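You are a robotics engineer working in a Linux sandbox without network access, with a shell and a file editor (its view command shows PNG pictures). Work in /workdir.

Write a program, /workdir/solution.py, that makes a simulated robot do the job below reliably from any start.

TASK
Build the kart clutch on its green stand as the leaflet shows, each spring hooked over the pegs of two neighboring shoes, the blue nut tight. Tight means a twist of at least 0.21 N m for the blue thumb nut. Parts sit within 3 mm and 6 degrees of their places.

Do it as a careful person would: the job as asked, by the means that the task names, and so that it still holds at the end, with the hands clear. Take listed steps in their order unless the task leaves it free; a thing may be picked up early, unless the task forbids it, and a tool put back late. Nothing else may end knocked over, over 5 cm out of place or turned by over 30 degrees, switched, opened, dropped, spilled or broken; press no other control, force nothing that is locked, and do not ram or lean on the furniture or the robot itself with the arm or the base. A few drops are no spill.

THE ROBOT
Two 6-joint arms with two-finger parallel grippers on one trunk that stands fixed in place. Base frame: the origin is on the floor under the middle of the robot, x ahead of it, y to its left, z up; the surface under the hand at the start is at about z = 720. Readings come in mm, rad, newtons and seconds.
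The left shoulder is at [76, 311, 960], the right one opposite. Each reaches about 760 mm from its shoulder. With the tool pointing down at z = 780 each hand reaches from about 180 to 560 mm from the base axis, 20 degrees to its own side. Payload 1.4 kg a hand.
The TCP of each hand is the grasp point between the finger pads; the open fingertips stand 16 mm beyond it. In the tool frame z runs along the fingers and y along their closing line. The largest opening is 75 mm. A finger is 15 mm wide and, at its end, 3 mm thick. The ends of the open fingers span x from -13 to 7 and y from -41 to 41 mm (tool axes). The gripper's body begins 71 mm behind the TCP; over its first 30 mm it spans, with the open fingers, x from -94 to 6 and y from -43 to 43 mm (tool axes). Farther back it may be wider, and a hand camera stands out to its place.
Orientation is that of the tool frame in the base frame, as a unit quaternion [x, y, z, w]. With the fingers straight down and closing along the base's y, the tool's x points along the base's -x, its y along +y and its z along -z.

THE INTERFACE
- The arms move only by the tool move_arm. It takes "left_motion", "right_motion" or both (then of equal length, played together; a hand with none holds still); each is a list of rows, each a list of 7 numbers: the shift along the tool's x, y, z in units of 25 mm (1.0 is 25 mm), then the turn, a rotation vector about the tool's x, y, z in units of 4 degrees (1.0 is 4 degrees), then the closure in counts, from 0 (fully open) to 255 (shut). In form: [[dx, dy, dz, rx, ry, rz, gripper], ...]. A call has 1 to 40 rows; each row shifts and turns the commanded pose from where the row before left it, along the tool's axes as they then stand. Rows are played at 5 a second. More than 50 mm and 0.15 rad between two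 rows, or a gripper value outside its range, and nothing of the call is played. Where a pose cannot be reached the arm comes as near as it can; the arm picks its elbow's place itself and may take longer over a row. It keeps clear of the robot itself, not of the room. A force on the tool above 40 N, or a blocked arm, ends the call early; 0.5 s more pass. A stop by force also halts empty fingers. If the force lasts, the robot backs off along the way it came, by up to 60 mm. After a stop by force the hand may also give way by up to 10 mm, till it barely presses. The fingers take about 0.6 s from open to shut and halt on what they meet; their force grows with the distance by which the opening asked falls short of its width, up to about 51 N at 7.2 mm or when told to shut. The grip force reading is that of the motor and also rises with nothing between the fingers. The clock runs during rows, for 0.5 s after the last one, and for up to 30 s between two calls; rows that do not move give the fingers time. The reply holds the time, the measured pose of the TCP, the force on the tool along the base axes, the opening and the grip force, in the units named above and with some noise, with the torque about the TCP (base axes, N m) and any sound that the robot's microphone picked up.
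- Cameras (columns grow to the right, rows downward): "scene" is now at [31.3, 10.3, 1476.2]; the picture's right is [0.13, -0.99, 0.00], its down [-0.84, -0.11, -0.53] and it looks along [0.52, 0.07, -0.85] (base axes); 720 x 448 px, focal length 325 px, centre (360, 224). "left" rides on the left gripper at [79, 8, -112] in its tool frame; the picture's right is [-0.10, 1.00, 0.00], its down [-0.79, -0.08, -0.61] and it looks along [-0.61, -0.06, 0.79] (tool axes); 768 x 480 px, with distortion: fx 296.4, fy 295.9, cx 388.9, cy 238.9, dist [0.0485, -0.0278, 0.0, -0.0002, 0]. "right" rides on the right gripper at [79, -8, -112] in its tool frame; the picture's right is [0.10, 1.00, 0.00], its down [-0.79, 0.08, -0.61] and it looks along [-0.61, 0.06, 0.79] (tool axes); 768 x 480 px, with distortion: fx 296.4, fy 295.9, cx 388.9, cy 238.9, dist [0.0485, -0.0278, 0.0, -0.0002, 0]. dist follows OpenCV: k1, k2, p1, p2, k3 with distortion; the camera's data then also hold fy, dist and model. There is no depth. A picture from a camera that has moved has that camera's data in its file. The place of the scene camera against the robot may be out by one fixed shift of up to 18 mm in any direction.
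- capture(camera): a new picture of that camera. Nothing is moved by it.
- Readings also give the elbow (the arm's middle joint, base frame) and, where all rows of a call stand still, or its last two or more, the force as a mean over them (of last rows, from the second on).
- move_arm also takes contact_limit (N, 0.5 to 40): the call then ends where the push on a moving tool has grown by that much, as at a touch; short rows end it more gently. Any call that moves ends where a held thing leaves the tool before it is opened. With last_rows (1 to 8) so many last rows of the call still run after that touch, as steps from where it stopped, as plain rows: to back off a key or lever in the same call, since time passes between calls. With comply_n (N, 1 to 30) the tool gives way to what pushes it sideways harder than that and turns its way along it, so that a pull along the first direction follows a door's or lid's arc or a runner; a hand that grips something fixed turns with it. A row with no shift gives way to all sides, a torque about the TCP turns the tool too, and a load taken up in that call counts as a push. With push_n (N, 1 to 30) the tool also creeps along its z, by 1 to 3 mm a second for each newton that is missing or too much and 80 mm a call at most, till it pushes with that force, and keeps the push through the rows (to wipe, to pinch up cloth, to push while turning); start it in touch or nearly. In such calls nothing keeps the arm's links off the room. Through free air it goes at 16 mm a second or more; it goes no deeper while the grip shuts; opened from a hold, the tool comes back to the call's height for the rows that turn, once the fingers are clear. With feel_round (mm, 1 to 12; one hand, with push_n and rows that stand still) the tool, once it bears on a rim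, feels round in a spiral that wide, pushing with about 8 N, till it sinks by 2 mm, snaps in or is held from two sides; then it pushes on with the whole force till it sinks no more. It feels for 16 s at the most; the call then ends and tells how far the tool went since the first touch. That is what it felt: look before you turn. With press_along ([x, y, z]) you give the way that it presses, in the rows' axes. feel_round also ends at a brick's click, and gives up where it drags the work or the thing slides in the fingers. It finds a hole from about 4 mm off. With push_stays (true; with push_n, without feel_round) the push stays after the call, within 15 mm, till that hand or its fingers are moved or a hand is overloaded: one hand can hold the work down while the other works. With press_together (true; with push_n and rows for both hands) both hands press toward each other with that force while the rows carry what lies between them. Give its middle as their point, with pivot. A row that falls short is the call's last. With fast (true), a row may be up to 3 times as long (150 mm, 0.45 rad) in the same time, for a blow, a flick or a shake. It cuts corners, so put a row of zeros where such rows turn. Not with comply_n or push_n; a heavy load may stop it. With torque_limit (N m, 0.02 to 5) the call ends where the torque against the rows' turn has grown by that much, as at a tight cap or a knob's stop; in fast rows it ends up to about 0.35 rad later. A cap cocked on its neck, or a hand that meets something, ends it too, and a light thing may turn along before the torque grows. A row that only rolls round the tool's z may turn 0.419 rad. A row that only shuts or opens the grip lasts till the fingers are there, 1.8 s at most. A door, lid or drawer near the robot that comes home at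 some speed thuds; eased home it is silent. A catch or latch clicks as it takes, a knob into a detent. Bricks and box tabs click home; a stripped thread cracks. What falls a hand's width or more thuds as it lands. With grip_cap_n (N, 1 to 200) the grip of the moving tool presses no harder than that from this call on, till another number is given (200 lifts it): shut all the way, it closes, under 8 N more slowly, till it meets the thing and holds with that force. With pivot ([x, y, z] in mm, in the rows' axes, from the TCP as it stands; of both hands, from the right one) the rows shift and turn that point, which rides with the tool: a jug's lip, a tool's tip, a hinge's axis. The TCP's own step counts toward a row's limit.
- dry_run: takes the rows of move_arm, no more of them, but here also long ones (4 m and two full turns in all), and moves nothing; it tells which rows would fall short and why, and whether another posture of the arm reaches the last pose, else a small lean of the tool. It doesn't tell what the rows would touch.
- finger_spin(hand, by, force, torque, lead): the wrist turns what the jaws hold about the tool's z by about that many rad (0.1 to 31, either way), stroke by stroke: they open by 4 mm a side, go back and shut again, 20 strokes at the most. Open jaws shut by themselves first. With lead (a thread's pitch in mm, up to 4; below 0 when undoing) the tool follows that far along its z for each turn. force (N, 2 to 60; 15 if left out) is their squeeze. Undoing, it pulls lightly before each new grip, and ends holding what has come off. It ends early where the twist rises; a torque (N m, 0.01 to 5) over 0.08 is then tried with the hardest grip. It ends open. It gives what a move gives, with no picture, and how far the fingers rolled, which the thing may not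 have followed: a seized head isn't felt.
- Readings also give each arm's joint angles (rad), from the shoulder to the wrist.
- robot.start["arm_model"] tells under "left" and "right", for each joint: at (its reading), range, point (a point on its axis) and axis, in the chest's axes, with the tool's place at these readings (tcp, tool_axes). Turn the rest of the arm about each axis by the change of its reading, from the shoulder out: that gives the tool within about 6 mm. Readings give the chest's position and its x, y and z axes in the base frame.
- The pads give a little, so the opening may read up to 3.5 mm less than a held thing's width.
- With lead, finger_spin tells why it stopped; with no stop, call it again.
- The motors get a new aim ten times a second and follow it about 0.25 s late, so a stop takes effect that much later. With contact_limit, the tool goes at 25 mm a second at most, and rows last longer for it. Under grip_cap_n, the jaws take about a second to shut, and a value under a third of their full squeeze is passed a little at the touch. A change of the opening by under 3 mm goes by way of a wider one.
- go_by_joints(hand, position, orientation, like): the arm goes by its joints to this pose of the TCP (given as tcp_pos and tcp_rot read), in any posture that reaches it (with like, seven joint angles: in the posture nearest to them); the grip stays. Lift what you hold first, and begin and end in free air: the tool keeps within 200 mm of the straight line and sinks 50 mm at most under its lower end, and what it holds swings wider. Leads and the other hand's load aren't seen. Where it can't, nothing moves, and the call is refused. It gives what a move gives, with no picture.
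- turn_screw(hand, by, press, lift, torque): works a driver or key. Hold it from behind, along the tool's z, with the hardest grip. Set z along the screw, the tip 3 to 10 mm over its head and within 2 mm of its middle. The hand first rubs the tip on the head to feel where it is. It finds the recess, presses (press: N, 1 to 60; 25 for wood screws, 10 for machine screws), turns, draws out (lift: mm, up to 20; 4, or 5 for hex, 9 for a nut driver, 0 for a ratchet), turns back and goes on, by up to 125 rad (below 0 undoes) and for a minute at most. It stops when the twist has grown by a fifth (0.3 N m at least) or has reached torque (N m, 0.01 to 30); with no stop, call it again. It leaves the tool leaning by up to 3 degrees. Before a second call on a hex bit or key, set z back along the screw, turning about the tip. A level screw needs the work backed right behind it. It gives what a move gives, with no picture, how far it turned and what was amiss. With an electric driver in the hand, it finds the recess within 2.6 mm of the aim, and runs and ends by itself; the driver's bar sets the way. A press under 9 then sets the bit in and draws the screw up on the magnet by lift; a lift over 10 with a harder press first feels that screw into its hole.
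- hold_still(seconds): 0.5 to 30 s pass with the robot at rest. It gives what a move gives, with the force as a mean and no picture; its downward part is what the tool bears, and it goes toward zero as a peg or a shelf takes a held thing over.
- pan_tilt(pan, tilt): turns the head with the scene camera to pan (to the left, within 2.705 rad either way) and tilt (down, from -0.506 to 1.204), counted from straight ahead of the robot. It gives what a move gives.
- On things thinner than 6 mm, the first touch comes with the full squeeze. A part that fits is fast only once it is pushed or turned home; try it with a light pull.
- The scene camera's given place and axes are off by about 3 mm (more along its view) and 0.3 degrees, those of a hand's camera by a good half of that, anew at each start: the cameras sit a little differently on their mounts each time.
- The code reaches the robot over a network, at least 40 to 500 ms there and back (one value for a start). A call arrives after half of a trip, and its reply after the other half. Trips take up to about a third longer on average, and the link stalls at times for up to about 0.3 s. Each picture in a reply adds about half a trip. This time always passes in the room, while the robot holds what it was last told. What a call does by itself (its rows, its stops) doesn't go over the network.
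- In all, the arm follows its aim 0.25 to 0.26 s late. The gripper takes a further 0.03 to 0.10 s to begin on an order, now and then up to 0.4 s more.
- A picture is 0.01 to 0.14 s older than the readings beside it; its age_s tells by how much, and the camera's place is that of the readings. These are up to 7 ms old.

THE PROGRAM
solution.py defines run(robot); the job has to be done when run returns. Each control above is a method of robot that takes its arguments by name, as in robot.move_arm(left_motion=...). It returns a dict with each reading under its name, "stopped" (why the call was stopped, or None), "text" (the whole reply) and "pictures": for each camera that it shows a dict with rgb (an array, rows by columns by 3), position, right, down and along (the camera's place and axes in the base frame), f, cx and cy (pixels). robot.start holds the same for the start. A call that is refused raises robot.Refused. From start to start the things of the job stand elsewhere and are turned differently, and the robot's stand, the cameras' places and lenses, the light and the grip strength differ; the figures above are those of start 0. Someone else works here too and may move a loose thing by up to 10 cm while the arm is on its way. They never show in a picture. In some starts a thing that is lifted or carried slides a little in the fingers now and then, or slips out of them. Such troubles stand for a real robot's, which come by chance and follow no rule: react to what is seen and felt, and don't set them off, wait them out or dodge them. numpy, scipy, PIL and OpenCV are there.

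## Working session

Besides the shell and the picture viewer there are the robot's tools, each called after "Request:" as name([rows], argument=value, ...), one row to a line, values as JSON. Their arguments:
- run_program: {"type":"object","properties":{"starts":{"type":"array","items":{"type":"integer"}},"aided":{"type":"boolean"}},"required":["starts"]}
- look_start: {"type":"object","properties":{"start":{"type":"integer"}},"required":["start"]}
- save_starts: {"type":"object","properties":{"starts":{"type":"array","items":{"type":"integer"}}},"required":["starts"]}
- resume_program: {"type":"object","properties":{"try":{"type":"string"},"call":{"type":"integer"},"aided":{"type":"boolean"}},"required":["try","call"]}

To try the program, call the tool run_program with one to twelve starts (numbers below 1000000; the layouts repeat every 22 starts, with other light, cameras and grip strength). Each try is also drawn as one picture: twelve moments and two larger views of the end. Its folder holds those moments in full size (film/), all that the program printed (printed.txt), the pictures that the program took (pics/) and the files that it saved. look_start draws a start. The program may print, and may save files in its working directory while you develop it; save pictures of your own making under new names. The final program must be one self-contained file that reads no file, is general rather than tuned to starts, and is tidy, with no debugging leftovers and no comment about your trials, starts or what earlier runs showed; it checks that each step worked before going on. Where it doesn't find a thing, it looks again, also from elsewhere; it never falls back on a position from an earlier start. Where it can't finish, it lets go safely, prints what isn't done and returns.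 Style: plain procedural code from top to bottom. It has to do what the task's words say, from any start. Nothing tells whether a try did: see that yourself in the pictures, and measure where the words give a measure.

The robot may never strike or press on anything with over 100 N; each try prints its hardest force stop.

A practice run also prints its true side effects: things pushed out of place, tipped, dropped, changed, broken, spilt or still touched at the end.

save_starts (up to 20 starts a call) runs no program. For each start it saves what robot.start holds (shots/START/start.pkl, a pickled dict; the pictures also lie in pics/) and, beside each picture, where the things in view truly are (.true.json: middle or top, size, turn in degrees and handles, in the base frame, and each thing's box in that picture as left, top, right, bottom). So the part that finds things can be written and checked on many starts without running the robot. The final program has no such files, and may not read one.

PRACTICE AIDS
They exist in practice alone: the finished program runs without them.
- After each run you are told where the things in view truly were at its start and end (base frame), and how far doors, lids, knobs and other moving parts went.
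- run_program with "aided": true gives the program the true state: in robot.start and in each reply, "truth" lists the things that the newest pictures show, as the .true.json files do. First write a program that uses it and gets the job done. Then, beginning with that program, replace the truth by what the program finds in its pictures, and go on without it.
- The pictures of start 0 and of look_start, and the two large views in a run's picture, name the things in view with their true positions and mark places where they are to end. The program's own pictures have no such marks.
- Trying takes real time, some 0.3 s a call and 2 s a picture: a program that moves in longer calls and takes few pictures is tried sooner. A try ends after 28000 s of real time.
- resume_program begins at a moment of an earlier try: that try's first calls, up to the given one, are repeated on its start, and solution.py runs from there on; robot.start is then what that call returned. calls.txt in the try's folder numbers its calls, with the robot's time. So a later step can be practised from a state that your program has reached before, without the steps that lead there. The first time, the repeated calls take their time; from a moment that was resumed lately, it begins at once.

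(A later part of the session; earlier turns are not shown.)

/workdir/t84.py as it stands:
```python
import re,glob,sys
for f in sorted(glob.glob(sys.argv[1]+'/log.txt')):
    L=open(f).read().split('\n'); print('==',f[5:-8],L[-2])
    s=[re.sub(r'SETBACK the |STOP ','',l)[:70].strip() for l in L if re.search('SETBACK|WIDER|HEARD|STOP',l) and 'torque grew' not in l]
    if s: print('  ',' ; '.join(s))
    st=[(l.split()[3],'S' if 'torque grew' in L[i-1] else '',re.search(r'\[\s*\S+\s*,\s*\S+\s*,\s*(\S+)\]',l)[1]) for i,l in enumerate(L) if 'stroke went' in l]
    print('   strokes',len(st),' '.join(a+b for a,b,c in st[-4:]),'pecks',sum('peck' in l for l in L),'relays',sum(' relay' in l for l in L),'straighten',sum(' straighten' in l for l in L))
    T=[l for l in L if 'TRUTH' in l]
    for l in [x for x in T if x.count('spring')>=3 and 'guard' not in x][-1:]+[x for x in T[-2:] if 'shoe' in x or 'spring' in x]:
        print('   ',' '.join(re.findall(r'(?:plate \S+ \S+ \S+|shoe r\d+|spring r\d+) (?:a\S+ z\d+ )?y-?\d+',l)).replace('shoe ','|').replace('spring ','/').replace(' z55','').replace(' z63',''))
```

Request:
run_program(starts=[155,156,158,159,160,161,164,166,167,168,171,172], aided=true)

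```text
start 155: the program ran to its end; ended at 2285 s after 932 calls; force stops 0; side effects: none; picture: runs/027_start155/film.png
truly, at the start (base frame, mm): black spacer middle [481.0, 612.0, 724.0], turned 101.0 degrees; drive plate middle [563.0, 324.0, 729.0], turned 25.0 degrees; clutch shoe middle [518.0, -308.0, 732.0], turned 53.0 degrees; brass weight middle [361.0, 86.0, 732.0], turned 114.0 degrees; red spring middle [435.0, -167.0, 735.0], turned -97.0 degrees; clutch shoe middle [320.0, -154.0, 732.0], turned 0.0 degrees; brass weight middle [390.0, -186.0, 725.0], turned 82.0 degrees; red spring middle [484.0, -173.0, 735.0], turned -97.0 degrees; clutch shoe middle [414.0, 1.0, 732.0], turned -7.0 degrees; brass weight middle [601.0, -232.0, 736.0], turned -168.0 degrees; red spring middle [534.0, -179.0, 735.0], turned -97.0 degrees; clutch shoe middle [521.0, -1.0, 732.0], turned -84.0 degrees; brass weight middle [695.0, -248.0, 732.0], turned -94.0 degrees; red spring middle [583.0, -185.0, 735.0], turned -97.0 degrees; bronze bush middle [282.0, 535.0, 740.0], turned -161.0 degrees; gold grease guard middle [498.0, 461.0, 725.0], turned 81.0 degrees
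truly, at the end (base frame, mm): drive plate middle [460.0, 150.0, 767.0], turned -91.0 degrees; bronze bush middle [460.0, 150.0, 795.0], turned 131.0 degrees; gold grease guard middle [460.0, 150.0, 793.0], turned 46.0 degrees; clutch drum middle [460.0, 150.0, 789.0], turned -156.0 degrees; thrust washer middle [460.0, 150.0, 816.0], turned -79.0 degrees; blue thumb nut middle [460.0, 150.0, 825.0], turned -40.0 degrees
The clutch is built and the nut is tight.

start 156: the program ran to its end; ended at 2014 s after 841 calls; force stops 0; side effects: none; picture: runs/027_start156/film.png
truly, at the start (base frame, mm): black spacer middle [353.0, 403.0, 724.0], turned 67.0 degrees; drive plate middle [322.0, 27.0, 729.0], turned 35.0 degrees; clutch shoe middle [550.0, -88.0, 732.0], turned -153.0 degrees; brass weight middle [563.0, -283.0, 736.0], turned -44.0 degrees; red spring middle [408.0, -232.0, 735.0], turned -89.0 degrees; clutch shoe middle [441.0, -101.0, 732.0], turned -15.0 degrees; brass weight middle [647.0, -94.0, 732.0], turned -25.0 degrees; red spring middle [458.0, -232.0, 735.0], turned -89.0 degrees; clutch shoe middle [435.0, -6.0, 732.0], turned 160.0 degrees; brass weight middle [634.0, -371.0, 732.0], turned -180.0 degrees; red spring middle [508.0, -231.0, 735.0], turned -89.0 degrees; clutch shoe middle [311.0, -139.0, 732.0], turned 170.0 degrees; brass weight middle [623.0, -278.0, 732.0], turned 138.0 degrees; red spring middle [558.0, -231.0, 735.0], turned -89.0 degrees; bronze bush middle [453.0, 478.0, 740.0], turned -125.0 degrees; gold grease guard middle [389.0, 266.0, 725.0], turned 138.0 degrees
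truly, at the end (base frame, mm): drive plate middle [460.0, 100.0, 767.0], turned -92.0 degrees; bronze bush middle [460.0, 100.0, 795.0], turned 169.0 degrees; gold grease guard middle [460.0, 100.0, 793.0], turned 133.0 degrees; clutch drum middle [460.0, 101.0, 789.0], turned 85.0 degrees; thrust washer middle [461.0, 100.0, 816.0], turned -53.0 degrees; blue thumb nut middle [460.0, 100.0, 825.0], turned 167.0 degrees
The clutch is built and the nut is tight.

start 158: the program ran to its end; ended at 1719 s after 804 calls; force stops 0; side effects: none; picture: runs/027_start158/film.png
truly, at the start (base frame, mm): black spacer middle [573.0, 43.0, 724.0], turned 1.0 degrees; drive plate middle [375.0, 152.0, 729.0], turned -64.0 degrees; clutch shoe middle [580.0, -25.0, 732.0], turned -88.0 degrees; brass weight middle [368.0, -237.0, 732.0], turned -79.0 degrees; red spring middle [462.0, -350.0, 735.0], turned -120.0 degrees; clutch shoe middle [324.0, 8.0, 732.0], turned -42.0 degrees; brass weight middle [658.0, -220.0, 732.0], turned 114.0 degrees; red spring middle [505.0, -375.0, 735.0], turned -120.0 degrees; clutch shoe middle [296.0, -120.0, 732.0], turned -56.0 degrees; brass weight middle [366.0, -294.0, 732.0], turned 54.0 degrees; red spring middle [548.0, -400.0, 735.0], turned -120.0 degrees; clutch shoe middle [650.0, -132.0, 732.0], turned -81.0 degrees; brass weight middle [389.0, -116.0, 732.0], turned 3.0 degrees; red spring middle [592.0, -425.0, 735.0], turned -120.0 degrees; bronze bush middle [399.0, 282.0, 740.0], turned -67.0 degrees; gold grease guard middle [510.0, 358.0, 725.0], turned -49.0 degrees
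truly, at the end (base frame, mm): drive plate middle [460.0, 0.0, 767.0], turned -91.0 degrees; bronze bush middle [460.0, 0.0, 795.0], turned -104.0 degrees; gold grease guard middle [460.0, 0.0, 793.0], turned -82.0 degrees; clutch drum middle [460.0, 0.0, 789.0], turned -5.0 degrees; thrust washer middle [460.0, 0.0, 816.0], turned -81.0 degrees; blue thumb nut middle [460.0, 0.0, 826.0], turned -13.0 degrees; parts board middle [533.0, -391.0, 727.0], turned -120.0 degrees
The clutch is built and the nut is tight.

start 159: the program ran to its end; ended at 2286 s after 969 calls; force stops 0; side effects: none; picture: runs/027_start159/film.png
truly, at the start (base frame, mm): black spacer middle [424.0, 318.0, 724.0], turned -102.0 degrees; drive plate middle [295.0, 137.0, 729.0], turned -157.0 degrees; clutch shoe middle [442.0, -108.0, 732.0], turned 66.0 degrees; red spring middle [415.0, -295.0, 735.0], turned -90.0 degrees; clutch shoe middle [435.0, -446.0, 732.0], turned 164.0 degrees; brass weight middle [706.0, -368.0, 732.0], turned -20.0 degrees; red spring middle [465.0, -295.0, 735.0], turned -90.0 degrees; clutch shoe middle [580.0, -98.0, 732.0], turned 109.0 degrees; brass weight middle [619.0, -21.0, 732.0], turned 38.0 degrees; red spring middle [515.0, -295.0, 735.0], turned -90.0 degrees; clutch shoe middle [246.0, -241.0, 732.0], turned -148.0 degrees; brass weight middle [376.0, -119.0, 732.0], turned 139.0 degrees; red spring middle [565.0, -295.0, 735.0], turned -90.0 degrees; bronze bush middle [545.0, 1.0, 740.0], turned 87.0 degrees; gold grease guard middle [267.0, 340.0, 725.0], turned -109.0 degrees; clutch drum middle [610.0, 178.0, 745.0], turned -137.0 degrees
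truly, at the end (base frame, mm): drive plate middle [460.0, 50.0, 767.0], turned -92.0 degrees; bronze bush middle [460.0, 50.0, 795.0], turned 95.0 degrees; gold grease guard middle [460.0, 50.0, 793.0], turned 170.0 degrees; clutch drum middle [460.0, 51.0, 789.0], turned -172.0 degrees; thrust washer middle [460.0, 50.0, 816.0], turned -56.0 degrees; blue thumb nut middle [460.0, 50.0, 825.0], turned -57.0 degrees
The clutch is built and the nut is tight.

start 160: the program ran to its end; ended at 1829 s after 844 calls; force stops 0; side effects: none; picture: runs/027_start160/film.png
truly, at the start (base frame, mm): black spacer middle [552.0, 54.0, 724.0], turned 164.0 degrees; drive plate middle [244.0, 328.0, 729.0], turned 105.0 degrees; clutch shoe middle [308.0, -73.0, 732.0], turned 51.0 degrees; brass weight middle [538.0, -251.0, 736.0], turned 89.0 degrees; red spring middle [388.0, -246.0, 735.0], turned -70.0 degrees; clutch shoe middle [326.0, 183.0, 732.0], turned -66.0 degrees; brass weight middle [457.0, -77.0, 732.0], turned -111.0 degrees; red spring middle [435.0, -229.0, 735.0], turned -70.0 degrees; clutch shoe middle [405.0, 27.0, 732.0], turned 110.0 degrees; red spring middle [482.0, -213.0, 735.0], turned -70.0 degrees; clutch shoe middle [608.0, -31.0, 732.0], turned 42.0 degrees; brass weight middle [513.0, -65.0, 732.0], turned -25.0 degrees; red spring middle [529.0, -196.0, 735.0], turned -70.0 degrees; bronze bush middle [310.0, 552.0, 740.0], turned 61.0 degrees; gold grease guard middle [540.0, 475.0, 725.0], turned 112.0 degrees; clutch drum middle [472.0, 290.0, 745.0], turned 52.0 degrees
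truly, at the end (base frame, mm): drive plate middle [460.0, 150.0, 767.0], turned -88.0 degrees; bronze bush middle [460.0, 150.0, 795.0], turned -17.0 degrees; gold grease guard middle [461.0, 150.0, 793.0], turned 95.0 degrees; clutch drum middle [461.0, 150.0, 789.0], turned 88.0 degrees; thrust washer middle [460.0, 149.0, 816.0], turned -30.0 degrees; blue thumb nut middle [460.0, 150.0, 826.0], turned 49.0 degrees
The clutch is built and the nut is tight.

start 161: the program ran to its end; ended at 2042 s after 863 calls; force stops 0; side effects: none; picture: runs/027_start161/film.png
truly, at the start (base frame, mm): black spacer middle [366.0, 376.0, 724.0], turned 78.0 degrees; drive plate middle [516.0, -73.0, 729.0], turned -6.0 degrees; clutch shoe middle [638.0, -199.0, 732.0], turned -68.0 degrees; brass weight middle [703.0, -37.0, 732.0], turned 66.0 degrees; red spring middle [406.0, -250.0, 735.0], turned -90.0 degrees; clutch shoe middle [358.0, -135.0, 732.0], turned -169.0 degrees; red spring middle [456.0, -251.0, 735.0], turned -90.0 degrees; clutch shoe middle [470.0, -407.0, 732.0], turned 54.0 degrees; brass weight middle [521.0, -159.0, 732.0], turned 39.0 degrees; red spring middle [506.0, -251.0, 735.0], turned -90.0 degrees; clutch shoe middle [551.0, 119.0, 732.0], turned -174.0 degrees; brass weight middle [440.0, -70.0, 732.0], turned -28.0 degrees; red spring middle [556.0, -251.0, 735.0], turned -90.0 degrees; bronze bush middle [352.0, 63.0, 740.0], turned -113.0 degrees; gold grease guard middle [437.0, 273.0, 725.0], turned -60.0 degrees; clutch drum middle [648.0, 84.0, 745.0], turned -12.0 degrees
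truly, at the end (base frame, mm): drive plate middle [460.0, 100.0, 767.0], turned -93.0 degrees; gold grease guard middle [460.0, 100.0, 793.0], turned -95.0 degrees; clutch drum middle [460.0, 99.0, 789.0], turned 99.0 degrees; thrust washer middle [460.0, 99.0, 816.0], turned -55.0 degrees; blue thumb nut middle [460.0, 100.0, 825.0], turned -12.0 degrees
The clutch is built and the nut is tight.

start 164: the program ran to its end; ended at 2043 s after 861 calls; force stops 0; side effects: none; picture: runs/027_start164/film.png
truly, at the start (base frame, mm): black spacer middle [477.0, 333.0, 724.0], turned 95.0 degrees; drive plate middle [315.0, 158.0, 729.0], turned -151.0 degrees; clutch shoe middle [436.0, -151.0, 732.0], turned -128.0 degrees; brass weight middle [350.0, 23.0, 732.0], turned -78.0 degrees; red spring middle [451.0, -329.0, 735.0], turned -84.0 degrees; clutch shoe middle [612.0, 55.0, 732.0], turned 156.0 degrees; brass weight middle [247.0, -70.0, 732.0], turned -83.0 degrees; red spring middle [501.0, -324.0, 735.0], turned -84.0 degrees; clutch shoe middle [309.0, -257.0, 732.0], turned 142.0 degrees; brass weight middle [374.0, -64.0, 732.0], turned -112.0 degrees; red spring middle [551.0, -319.0, 735.0], turned -84.0 degrees; clutch shoe middle [619.0, -89.0, 732.0], turned 148.0 degrees; brass weight middle [492.0, -80.0, 732.0], turned 150.0 degrees; red spring middle [601.0, -314.0, 735.0], turned -84.0 degrees; bronze bush middle [443.0, 169.0, 740.0], turned -89.0 degrees; gold grease guard middle [596.0, 356.0, 725.0], turned 115.0 degrees
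truly, at the end (base frame, mm): drive plate middle [460.0, 50.0, 767.0], turned -92.0 degrees; bronze bush middle [460.0, 50.0, 795.0], turned -94.0 degrees; gold grease guard middle [461.0, 50.0, 793.0], turned 81.0 degrees; clutch drum middle [460.0, 50.0, 789.0], turned 70.0 degrees; thrust washer middle [460.0, 50.0, 816.0], turned -48.0 degrees; blue thumb nut middle [460.0, 50.0, 825.0], turned -169.0 degrees
The clutch is built and the nut is tight.

start 166: the program ran to its end; ended at 1947 s after 916 calls; force stops 0; side effects: none; picture: runs/027_start166/film.png
truly, at the start (base frame, mm): black spacer middle [377.0, 243.0, 724.0], turned 159.0 degrees; drive plate middle [390.0, 393.0, 729.0], turned -41.0 degrees; clutch shoe middle [245.0, 70.0, 732.0], turned 145.0 degrees; brass weight middle [437.0, 37.0, 732.0], turned 33.0 degrees; red spring middle [415.0, -195.0, 735.0], turned -90.0 degrees; clutch shoe middle [327.0, 102.0, 732.0], turned 46.0 degrees; brass weight middle [445.0, -81.0, 732.0], turned -123.0 degrees; red spring middle [465.0, -195.0, 735.0], turned -90.0 degrees; clutch shoe middle [565.0, -11.0, 732.0], turned 38.0 degrees; brass weight middle [677.0, -15.0, 732.0], turned 92.0 degrees; red spring middle [515.0, -195.0, 735.0], turned -90.0 degrees; clutch shoe middle [388.0, -331.0, 732.0], turned 26.0 degrees; brass weight middle [324.0, -126.0, 732.0], turned 30.0 degrees; red spring middle [565.0, -195.0, 735.0], turned -90.0 degrees; bronze bush middle [230.0, 136.0, 740.0], turned 13.0 degrees; gold grease guard middle [624.0, 332.0, 725.0], turned -13.0 degrees
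truly, at the end (base frame, mm): drive plate middle [460.0, 150.0, 767.0], turned -93.0 degrees; bronze bush middle [460.0, 150.0, 795.0], turned 67.0 degrees; gold grease guard middle [460.0, 151.0, 793.0], turned -32.0 degrees; clutch drum middle [460.0, 150.0, 789.0], turned -170.0 degrees; thrust washer middle [460.0, 150.0, 816.0], turned -40.0 degrees; blue thumb nut middle [460.0, 150.0, 825.0], turned 84.0 degrees
The clutch is built and the nut is tight.

start 167: the program ran to its end; ended at 2098 s after 955 calls; force stops 0; side effects: none; picture: runs/027_start167/film.png
truly, at the start (base frame, mm): black spacer middle [489.0, -16.0, 724.0], turned 158.0 degrees; drive plate middle [419.0, 241.0, 729.0], turned -174.0 degrees; clutch shoe middle [303.0, 18.0, 732.0], turned 129.0 degrees; brass weight middle [664.0, -84.0, 732.0], turned 65.0 degrees; red spring middle [446.0, -249.0, 735.0], turned -91.0 degrees; clutch shoe middle [407.0, -385.0, 732.0], turned -93.0 degrees; red spring middle [496.0, -250.0, 735.0], turned -91.0 degrees; clutch shoe middle [382.0, -145.0, 732.0], turned -106.0 degrees; brass weight middle [302.0, -161.0, 732.0], turned 2.0 degrees; red spring middle [546.0, -251.0, 735.0], turned -91.0 degrees; clutch shoe middle [616.0, 140.0, 732.0], turned 133.0 degrees; brass weight middle [655.0, 27.0, 732.0], turned 11.0 degrees; red spring middle [596.0, -252.0, 735.0], turned -91.0 degrees; bronze bush middle [377.0, 415.0, 740.0], turned -10.0 degrees; gold grease guard middle [620.0, 441.0, 725.0], turned 69.0 degrees; clutch drum middle [564.0, 278.0, 745.0], turned -88.0 degrees
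truly, at the end (base frame, mm): drive plate middle [460.0, 100.0, 767.0], turned -92.0 degrees; bronze bush middle [460.0, 100.0, 795.0], turned -58.0 degrees; gold grease guard middle [460.0, 100.0, 793.0], turned 20.0 degrees; clutch drum middle [461.0, 100.0, 789.0], turned -110.0 degrees; thrust washer middle [461.0, 100.0, 816.0], turned -68.0 degrees; blue thumb nut middle [460.0, 100.0, 826.0], turned 64.0 degrees
The clutch is built and the nut is tight.

start 168: the program ran to its end; ended at 1939 s after 830 calls; force stops 0; side effects: none; picture: runs/027_start168/film.png
truly, at the start (base frame, mm): black spacer middle [476.0, 109.0, 724.0], turned 142.0 degrees; drive plate middle [330.0, 251.0, 729.0], turned -66.0 degrees; clutch shoe middle [349.0, -195.0, 732.0], turned 153.0 degrees; brass weight middle [569.0, -286.0, 732.0], turned 112.0 degrees; red spring middle [325.0, -385.0, 735.0], turned -85.0 degrees; clutch shoe middle [542.0, -227.0, 732.0], turned 21.0 degrees; brass weight middle [628.0, -107.0, 732.0], turned 22.0 degrees; red spring middle [374.0, -381.0, 735.0], turned -85.0 degrees; clutch shoe middle [585.0, 72.0, 732.0], turned 43.0 degrees; brass weight middle [528.0, -156.0, 732.0], turned 18.0 degrees; red spring middle [424.0, -377.0, 735.0], turned -85.0 degrees; clutch shoe middle [761.0, -312.0, 732.0], turned -24.0 degrees; brass weight middle [405.0, -245.0, 732.0], turned -31.0 degrees; red spring middle [474.0, -372.0, 735.0], turned -85.0 degrees; bronze bush middle [329.0, 42.0, 740.0], turned 177.0 degrees; gold grease guard middle [585.0, 364.0, 725.0], turned 138.0 degrees
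truly, at the end (base frame, mm): drive plate middle [460.0, 0.0, 767.0], turned -91.0 degrees; bronze bush middle [460.0, 0.0, 795.0], turned -170.0 degrees; gold grease guard middle [461.0, 0.0, 793.0], turned 91.0 degrees; clutch drum middle [461.0, 0.0, 789.0], turned -36.0 degrees; thrust washer middle [461.0, 0.0, 816.0], turned -30.0 degrees; blue thumb nut middle [460.0, 0.0, 826.0], turned 174.0 degrees; parts board middle [396.0, -379.0, 727.0], turned -85.0 degrees
The clutch is built and the nut is tight.

start 171: the program ran to its end; ended at 2431 s after 973 calls; force stops 0; side effects: none; picture: runs/027_start171/film.png
truly, at the start (base frame, mm): black spacer middle [438.0, 403.0, 724.0], turned -156.0 degrees; drive plate middle [675.0, -13.0, 729.0], turned -7.0 degrees; clutch shoe middle [517.0, -180.0, 732.0], turned -19.0 degrees; red spring middle [479.0, -360.0, 735.0], turned -100.0 degrees; clutch shoe middle [673.0, -238.0, 732.0], turned 128.0 degrees; red spring middle [528.0, -369.0, 735.0], turned -100.0 degrees; clutch shoe middle [288.0, -219.0, 732.0], turned 153.0 degrees; brass weight middle [499.0, -276.0, 725.0], turned 169.0 degrees; red spring middle [577.0, -378.0, 735.0], turned -100.0 degrees; clutch shoe middle [506.0, -535.0, 732.0], turned 163.0 degrees; red spring middle [626.0, -387.0, 735.0], turned -100.0 degrees; bronze bush middle [550.0, 272.0, 740.0], turned 171.0 degrees; gold grease guard middle [630.0, 197.0, 725.0], turned -1.0 degrees; clutch drum middle [466.0, 78.0, 745.0], turned -35.0 degrees; thrust washer middle [544.0, -421.0, 733.0], turned -100.0 degrees; blue thumb nut middle [414.0, 264.0, 728.0], turned 20.0 degrees
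truly, at the end (base frame, mm): drive plate middle [510.0, -50.0, 767.0], turned -91.0 degrees; bronze bush middle [510.0, -50.0, 795.0], turned 135.0 degrees; clutch drum middle [510.0, -49.0, 789.0], turned -171.0 degrees; thrust washer middle [510.0, -50.0, 816.0], turned -64.0 degrees; blue thumb nut middle [510.0, -50.0, 825.0], turned -88.0 degrees
The clutch is built and the nut is tight.

start 172: the program ran to its end; ended at 1695 s after 688 calls; force stops 0; side effects: none; picture: runs/027_start172/film.png
truly, at the start (base frame, mm): black spacer middle [212.0, 283.0, 724.0], turned -146.0 degrees; drive plate middle [384.0, 234.0, 729.0], turned -146.0 degrees; clutch shoe middle [600.0, -63.0, 732.0], turned 167.0 degrees; brass weight middle [229.0, -245.0, 732.0], turned -162.0 degrees; red spring middle [426.0, -236.0, 735.0], turned -96.0 degrees; clutch shoe middle [428.0, -105.0, 732.0], turned -10.0 degrees; red spring middle [476.0, -241.0, 735.0], turned -96.0 degrees; clutch shoe middle [557.0, 34.0, 732.0], turned -58.0 degrees; brass weight middle [456.0, -46.0, 732.0], turned 35.0 degrees; red spring middle [525.0, -246.0, 735.0], turned -96.0 degrees; clutch shoe middle [541.0, -394.0, 732.0], turned -165.0 degrees; brass weight middle [338.0, 2.0, 732.0], turned -62.0 degrees; red spring middle [575.0, -251.0, 735.0], turned -96.0 degrees; bronze bush middle [732.0, 421.0, 740.0], turned -97.0 degrees; gold grease guard middle [321.0, 467.0, 725.0], turned 128.0 degrees; clutch drum middle [638.0, 147.0, 745.0], turned 171.0 degrees
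truly, at the end (base frame, mm): drive plate middle [460.0, 100.0, 767.0], turned -86.0 degrees; clutch shoe middle [600.0, -63.0, 732.0], turned 167.0 degrees; brass weight middle [229.0, -245.0, 732.0], turned -162.0 degrees; red spring middle [426.0, -236.0, 735.0], turned -96.0 degrees; clutch shoe middle [428.0, 97.0, 775.0], turned -177.0 degrees; brass weight middle [698.0, -185.0, 732.0], turned 122.0 degrees; clutch shoe middle [557.0, 34.0, 732.0], turned -58.0 degrees; red spring middle [525.0, -246.0, 735.0], turned -96.0 degrees; clutch shoe middle [142.0, 52.0, 729.0], turned 36.0 degrees; brass weight middle [338.0, 2.0, 732.0], turned -62.0 degrees; red spring middle [575.0, -251.0, 735.0], turned -96.0 degrees; bronze bush middle [732.0, 421.0, 740.0], turned -97.0 degrees; gold grease guard middle [321.0, 467.0, 725.0], turned 128.0 degrees; clutch drum middle [638.0, 147.0, 745.0], turned 171.0 degrees; thrust washer middle [496.0, -291.0, 733.0], turned -96.0 degrees; blue thumb nut middle [450.0, 482.0, 728.0], turned 2.0 degrees
Stopped, because the shoe cannot be found. Not done: shoe, weight, spring, bush, guard, drum, washer, nut, tightening.
```

```bash
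cd /workdir; python3 t84.py 'runs/027*' | cut -c1-330; python3 lg.py 027_start172 200 900 | cut -c1-150
```

```text
== 027_start155 2285 end, cpu 76
   1586 left stopped in row 10 (left hand): the held thing left the tool; ; 1586 guard slipped out of the fingers ; 1586 guard is not where it was
   strokes 21 2.02S 0.26 0.11S 0.25 pecks 55 relays 9 straighten 2
    plate (0 0 47) y3 |r33 a4 y-1 |r33 a4 y4 |r33 a4 y4 |r34 a3 y2 /r38 a47 y47 /r38 a47 y48 /r38 a48 y48 /r38 a49 y48
    plate (-0 0 47) y-1 |r33 a-2 y-1 |r33 a-2 y0 |r33 a0 y-5 |r34 a-1 y-2
    plate (-0 0 47) y-1 |r33 a-2 y-1 |r33 a-2 y0 |r33 a0 y-5 |r34 a-1 y-2
== 027_start156 2014 end, cpu 70
   396 left stopped in row 9 (left hand): the held thing left the tool; ; 396 shoe slipped out of the fingers ; 396 shoe is not where it was
   strokes 19 2.06 2.06 2.00S 0.25 pecks 41 relays 8 straighten 2
    plate (0 0 47) y2 |r33 a2 y1 |r33 a2 y2 |r34 a0 y3 |r34 a2 y1 /r38 a47 y48 /r39 a46 y48 /r39 a48 y47 /r40 a46 y47
    plate (0 0 47) y-2 |r33 a-2 y-2 |r33 a-2 y-3 |r34 a-2 y-3 |r34 a-4 y-1 /r38 a43 y44 /r38 a43 y44 /r39 a44 y43 /r40 a42 y43
    plate (0 0 47) y-2 |r33 a-2 y-2 |r33 a-2 y-3 |r34 a-2 y-3 |r34 a-4 y-1 /r38 a43 y44 /r38 a43 y44 /r39 a44 y43 /r40 a42 y43
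== 027_start158 1719 end, cpu 70
   strokes 20 2.05 2.05 0.06S 0.25 pecks 51 relays 3 straighten 4
    plate (0 0 47) y2 |r33 a2 y-1 |r33 a2 y3 |r33 a2 y4 |r34 a2 y2 /r37 a47 y47 /r38 a45 y47 /r38 a47 y47 /r38 a47 y48
    plate (0 0 47) y-0 |r33 a-1 y-3 |r33 a-1 y1 |r33 a-1 y2 |r34 a-1 y-0 /r37 a45 y44 /r39 a43 y45 /r39 a45 y44
    plate (0 0 47) y-0 |r33 a-1 y-3 |r33 a-1 y1 |r33 a-1 y2 |r34 a-1 y-0 /r37 a45 y44 /r39 a43 y45 /r39 a45 y44
== 027_start159 2286 end, cpu 83
   154 left stopped in row 11 (left hand): the held thing left the tool; ; 154 spacer slipped out of the fingers ; 154 spacer is not where it was ; 461 right stopped in row 10 (right hand): the held thing left the too ; 461 shoe slipped out of the fingers ; 461 shoe is not where it was
   strokes 30 0.26S 0.25 0.05S 0.23 pecks 35 relays 10 straighten 3
    plate (0 -0 47) y3 |r33 a2 y3 |r33 a3 y-0 |r33 a3 y2 |r33 a3 y2 /r37 a46 y48 /r38 a48 y47 /r39 a46 y47 /r39 a48 y48
    plate (0 0 47) y-3 |r33 a-3 y-4 |r33 a-3 y-4 |r33 a-3 y-6 |r33 a-4 y-3 /r37 a43 y41 /r38 a41 y42
    plate (0 0 47) y-3 |r33 a-3 y-4 |r33 a-3 y-4 |r33 a-3 y-6 |r33 a-4 y-3 /r37 a43 y41 /r38 a41 y42
== 027_start160 1829 end, cpu 76
   122 spacer is not where it was
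   strokes 21 0.28 2.05 0.37S 0.22 pecks 34 relays 8 straighten 3
    plate (0 -0 47) y3 |r33 a2 y3 |r33 a2 y3 |r33 a2 y3 |r33 a3 y3 /r38 a47 y48 /r38 a47 y48 /r40 a47 y48
    plate (0 0 47) y2 |r33 a2 y2 |r33 a2 y2 |r33 a2 y2 |r33 a2 y2 /r38 a47 y47 /r39 a46 y46
    plate (0 0 47) y2 |r33 a2 y2 |r33 a2 y2 |r33 a2 y2 |r33 a2 y2 /r38 a47 y47 /r39 a46 y46
== 027_start161 2042 end, cpu 73
   strokes 21 1.65S 0.26 0.12S 0.22 pecks 34 relays 10 straighten 2
    plate (0 0 47) y1 |r33 a-0 y1 |r33 a2 y1 |r33 a2 y2 |r33 a2 y2 /r37 a46 y47 /r38 a47 y46 /r39 a48 y47 /r40 a45 y46
    plate (0 0 47) y-3 |r33 a-3 y-3 |r33 a-3 y-3 |r33 a-3 y-3 |r33 a-3 y-4 /r38 a42 y42 /r39 a40 y41 /r39 a42 y42 /r39 a44 y43
    plate (0 0 47) y-3 |r33 a-3 y-3 |r33 a-3 y-3 |r33 a-3 y-3 |r33 a-3 y-4 /r38 a42 y42 /r39 a40 y41 /r39 a42 y42 /r39 a44 y43
== 027_start164 2043 end, cpu 73
   454 left stopped in row 10 (left hand): the held thing left the tool; ; 454 shoe slipped out of the fingers ; 454 shoe is not where it was
   strokes 19 2.06 2.06 1.92S 0.25 pecks 41 relays 8 straighten 3
    plate (-0 0 47) y3 |r33 a2 y2 |r33 a4 y-1 |r34 a2 y1 |r34 a4 y2 /r38 a47 y47 /r38 a48 y48 /r39 a48 y47 /r40 a47 y47
    plate (0 0 47) y-2 |r33 a-2 y-3 |r33 a-2 y-5 |r33 a-4 y-2 |r34 a-2 y-3 /r37 a44 y43 /r38 a43 y43 /r38 a43 y44 /r39 a44 y41
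    plate (0 0 47) y-2 |r33 a-2 y-3 |r33 a-2 y-5 |r33 a-4 y-2 |r34 a-2 y-3 /r37 a44 y43 /r38 a43 y43 /r38 a43 y44 /r39 a44 y41
== 027_start166 1947 end, cpu 82
   245 left stopped in row 10 (left hand): the held thing left the tool; ; 245 shoe slipped out of the fingers ; 245 shoe is not where it was
   strokes 20 2.06 2.02 0.06S 0.25 pecks 36 relays 10 straighten 4
    plate (-0 0 47) y2 |r33 a2 y2 |r33 a2 y2 |r33 a2 y3 |r34 a2 y4 /r38 a47 y47 /r38 a48 y48 /r40 a47 y47 /r40 a47 y48
    plate (0 0 47) y-3 |r33 a-2 y-2 |r33 a-3 y-3 |r33 a-3 y-3 |r34 a-3 y-1 /r38 a43 y43 /r38 a43 y43 /r39 a42 y42 /r39 a42 y43
    plate (0 0 47) y-3 |r33 a-2 y-2 |r33 a-3 y-3 |r33 a-3 y-3 |r34 a-3 y-1 /r38 a43 y43 /r38 a43 y43 /r39 a42 y42 /r39 a42 y43
== 027_start167 2098 end, cpu 84
   169 plate is not where it was
   strokes 19 2.06 2.06 1.88S 0.25 pecks 52 relays 10 straighten 3
    plate (0 0 47) y2 |r33 a1 y2 |r33 a1 y3 |r33 a1 y3 |r34 a1 y2 /r38 a48 y48 /r38 a49 y48 /r39 a48 y47 /r39 a48 y48
    plate (0 0 47) y-2 |r33 a-0 y-2 |r33 a-2 y-1 |r33 a-2 y-1 |r33 a-2 y-1 /r37 a44 y44 /r38 a45 y45 /r39 a44 y44 /r40 a45 y44
    plate (0 0 47) y-2 |r33 a-0 y-2 |r33 a-2 y-1 |r33 a-2 y-1 |r33 a-2 y-1 /r37 a44 y44 /r38 a45 y45 /r39 a44 y44 /r40 a45 y44
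== 027_start168 1938 end, cpu 71
   strokes 25 1.80 1.78 0.18S 0.24 pecks 39 relays 6 straighten 3
    plate (0 0 47) y2 |r33 a2 y1 |r33 a2 y1 |r33 a2 y1 |r33 a2 y1 /r38 a47 y47 /r38 a49 y48 /r39 a46 y48 /r39 a48 y47
    plate (0 0 47) y-1 |r33 a-0 y-2 |r33 a-0 y-2 |r33 a-0 y-2 |r34 a-0 y-2 /r38 a45 y44 /r38 a45 y44 /r38 a45 y45 /r40 a43 y45
    plate (0 0 47) y-1 |r33 a-0 y-2 |r33 a-0 y-2 |r33 a-0 y-2 |r34 a-0 y-2 /r38 a45 y44 /r38 a45 y44 /r38 a45 y45 /r40 a43 y45
== 027_start171 2431 end, cpu 82
   539 right stopped in row 8 (right hand): the held thing left the tool ; 539 shoe slipped out of the fingers ; 539 shoe is not where it was ; 1606 left stopped in row 9 (left hand): the held thing left the tool; ; 1606 drum slipped out of the fingers ; 1606 drum is not where it was
   strokes 28 0.10S 0.26 0.56S 0.26 pecks 36 relays 12 straighten 3
    plate (0 -0 47) y3 |r33 a4 y0 |r33 a4 y2 |r33 a4 y3 |r34 a4 y1 /r38 a48 y47 /r38 a48 y47 /r38 a48 y47 /r38 a48 y48
    plate (-0 0 47) y-1 |r33 a-0 y-2 |r33 a-2 y-3 |r33 a-2 y-4 |r33 a-2 y-5
    plate (-0 0 47) y-1 |r33 a-0 y-2 |r33 a-2 y-3 |r33 a-2 y-4 |r33 a-2 y-5
== 027_start172 1695 end, cpu 88
   412 left stopped in row 13 (left hand): the held thing left the tool; ; 412 shoe slipped out of the fingers ; 412 shoe is not where it was ; 549 shoe cannot be found ; 691 shoe cannot be found ; 834 shoe cannot be found ; 976 shoe cannot be found ; 1118 shoe cannot be found ; 1260 shoe cannot be found ; 1402 shoe cannot be fo
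   strokes 0  pecks 7 relays 2 straighten 0
    plate (0 0 47) y4 |r32 a5 y3
    plate (0 0 47) y4 |r32 a5 y3
== 027_start172

200 plate l27.2 t0 g(-0.3,0.6,-0.4) h0.59(0.4,-0.0,0.1) M0 p3 z-0.2 S0.60(-0.1,-0.0,0.8)
259 shoe r30.4 t12 g(-0.3,-1.5,-0.5) h0.74(-0.1,0.3,0.3) relay
299 shoe l30.4 t0 g(-1.1,1.8,0.2) h0.71(-0.3,-0.2,0.2) M3 p1 z-0.4 S0.71(-0.0,-0.0,0.2)
346 shoe r30.4 t24 g(-1.7,-0.3,-1.7) h0.72(3.4,0.5,0.6) relay
385 shoe l30.4 t0 g(0.1,-1.2,0.3) h0.77(-0.3,-0.1,0.2) M2
     412 STOP left stopped in row 13 (left hand): the held thing left the tool
     412 SETBACK the shoe slipped out of the fingers
     412 SETBACK the shoe is not where it was
     421 seek shoe [307.33  84.23 720.  ] False
     456 seek shoe [741.3  387.03 720.  ] False
     519 seek shoe [ 443.82 -225.87  720.  ] False
     549 SETBACK the shoe cannot be found
     562 seek shoe [ 443.82 -225.87  720.  ] False
     598 seek shoe [739.25 387.32 720.  ] False
     662 seek shoe [ 445.33 -225.54  720.  ] False
     691 SETBACK the shoe cannot be found
     705 seek shoe [ 445.33 -225.54  720.  ] False
     740 seek shoe [741.09 387.76 720.  ] False
     804 seek shoe [ 446.03 -224.7   720.  ] False
     834 SETBACK the shoe cannot be found
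     848 seek shoe [ 446.03 -224.7   720.  ] False
     882 seek shoe [739.91 387.62 720.  ] False
```

View /workdir/runs/027_start172/film.png

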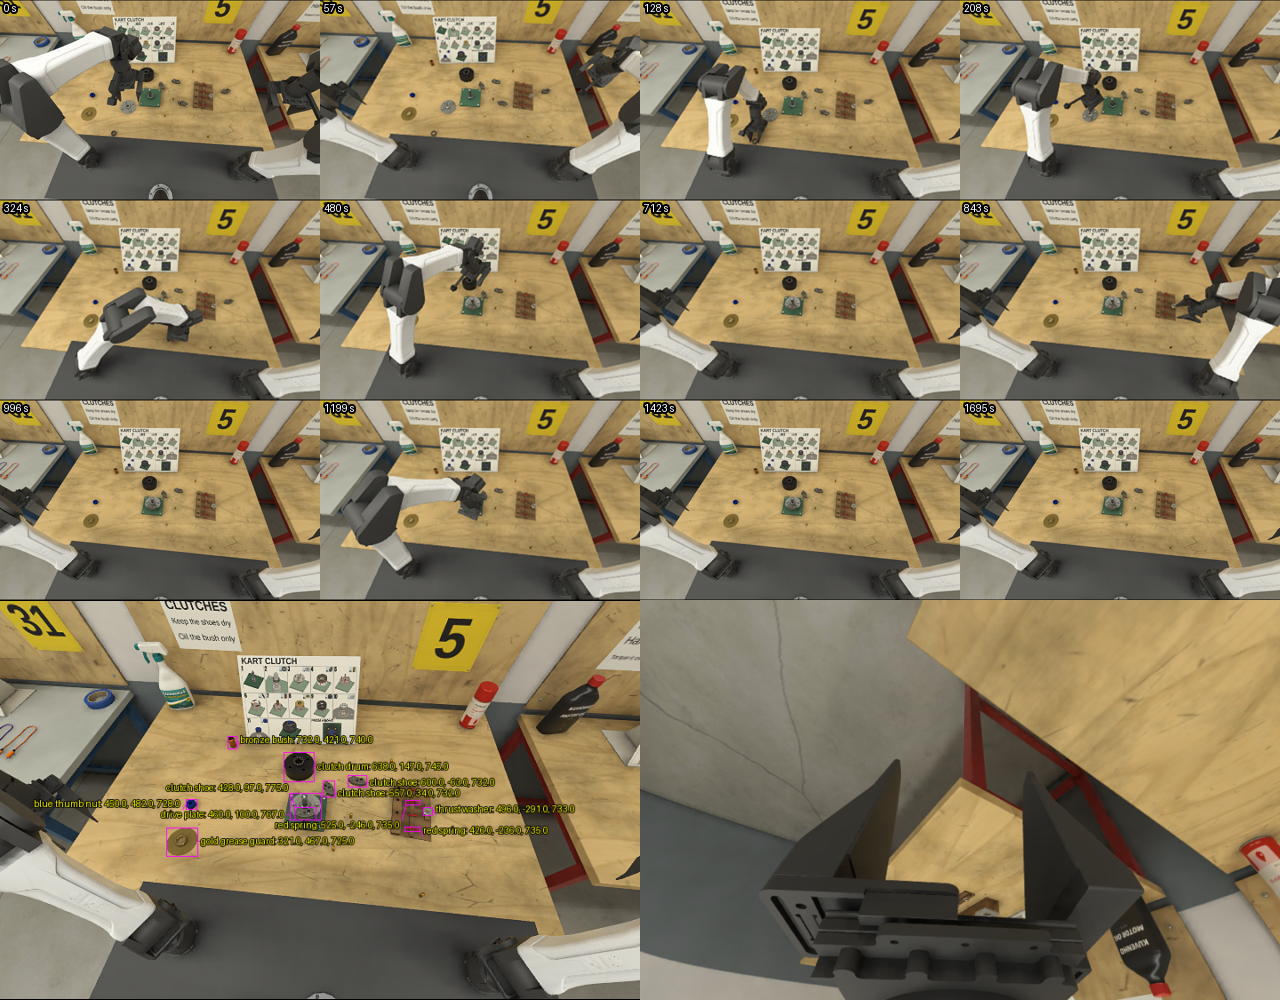

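```bash
cd /workdir && ls && wc -l src/*.py && cat mk.sh && grep -n "SPOKES" src/*.py | head
```

```text
__pycache__
ba0.py
ba1.py
ba2.py
ba3.py
ba4.py
crop.py
dev.py
dims.py
dims2.py
e.py
ed1.py
ed10.py
ed11.py
ed2.py
ed3.py
ed4.py
ed5.py
ed6.py
ed7.py
ed8.py
ed9.py
fake.py
g
kin0.py
lg.py
meas.py
mk.sh
names.py
pics
plot.py
runs
shots
solution.py
src
src_016
src_018
src_023
src_025
start0
sub.py
t1.py
t10.py
t11.py
t12.py
t13.py
t14.py
t15.py
t16.py
t17.py
t18.py
t19.py
t2.py
t20.py
t21.py
t22.py
t3.py
t30.py
t31.py
t32.py
t33.py
t34.py
t35.py
t36.py
t37.py
t38.py
t39.py
t4.py
t40.py
t41.py
t42.py
t43.py
t44.py
t45.py
t46.py
t47.py
t48.py
t49.py
t5.py
t50.py
t51.py
t52.py
t53.py
t54.py
t55.py
t56.py
t57.py
t58.py
t59.py
t6.py
t60.py
t61.py
t62.py
t63.py
t64.py
t65.py
t66.py
t7.py
t70.py
t71.py
t72.py
t73.py
t74.py
t75.py
t76.py
t77.py
t78.py
t79.py
t8.py
t80.py
t81.py
t82.py
t83.py
t84.py
t85.py
t86.py
t87.py
t88.py
t89.py
t9.py
t90.py
t91.py
t92.py
t93.py
t94.py
t95.py
t96.py
t97.py
t98.py
t99.py
tiles.pkl
tl.py
v
   226 src/act.py
   210 src/cal.py
    95 src/dbg.py
    22 src/e1.py
     7 src/e10.py
    33 src/e11.py
    26 src/e12.py
    20 src/e2.py
    14 src/e3.py
    30 src/e4.py
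    21 src/e5.py
    59 src/e6.py
    18 src/e7.py
     8 src/e8.py
    21 src/e9.py
    93 src/find.py
   268 src/fix.py
    37 src/hand.py
   152 src/job.py
   136 src/kin.py
   187 src/know.py
   248 src/mot.py
    79 src/nut.py
   269 src/plan.py
   190 src/see.py
   102 src/shape.py
    40 src/x1.py
    32 src/x2.py
    45 src/x3.py
    57 src/x4.py
    33 src/x_common.py
  2778 total
#!/usr/bin/env python3
# mk.sh [final] [stop=kind] [resume=run:call] [extra=file]
import sys,pickle,py_compile
opt=dict((a.split('=')+[''])[:2] for a in sys.argv[1:])
parts=[open(f'/workdir/src/{n}.py').read().strip('\n') for n in 'kin cal shape hand see find mot know plan act fix nut job'.split() if __import__('os').path.exists(f'/workdir/src/{n}.py')]
if 'extra' in opt: parts.append(open(f"/workdir/src/{opt['extra']}.py").read())
s='\n\n\n'.join(parts)+'\n'
if 'final' in opt:
    out=[]
    for l in s.split('\n'):
        if l.endswith('#D'): continue
        out.append(l[4:-len('  #U')] if l.endswith('  #U') else l)
    s='\n'.join(out)
else:
    s+='\n\n'+open('/workdir/src/dbg.py').read()+f"STOP_AT={opt.get('stop')!r}\n"
    if 'resume' in opt:
        r,c=opt['resume'].split(':');cks=pickle.load(open(f'/workdir/runs/{r}/dev.pkl','rb'))[0]
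        s+='RESUME=%r\n'%[k for k in cks if pickle.loads(k)[0]==int(c)]
open('/workdir/solution.py','w').write(s);py_compile.compile('/workdir/solution.py',doraise=True)
src/plan.py:233:SPOKES = np.array(QUARTERS) + math.radians(2.8)
src/plan.py:236:    step("plate", [turn(SPOKES[0], (0, 0, 38))], [0], 56),
src/plan.py:237:    step("shoe", [turn(a) @ turn(0, (LUG, 0, 43)) for a in SPOKES], [0], 12.5, aside=True),
src/plan.py:238:    step("weight", [turn(a) @ turn(0, (LUG + POCKET[0], POCKET[1], 43)) for a in SPOKES], AROUND, 15, (3, 6, 9), aside=True),
src/plan.py:239:    step("spring", [turn(a + math.pi / 4) @ turn(math.pi / 2, (38.2, 0, 59)) for a in SPOKES], ALONG, 3.3,
```

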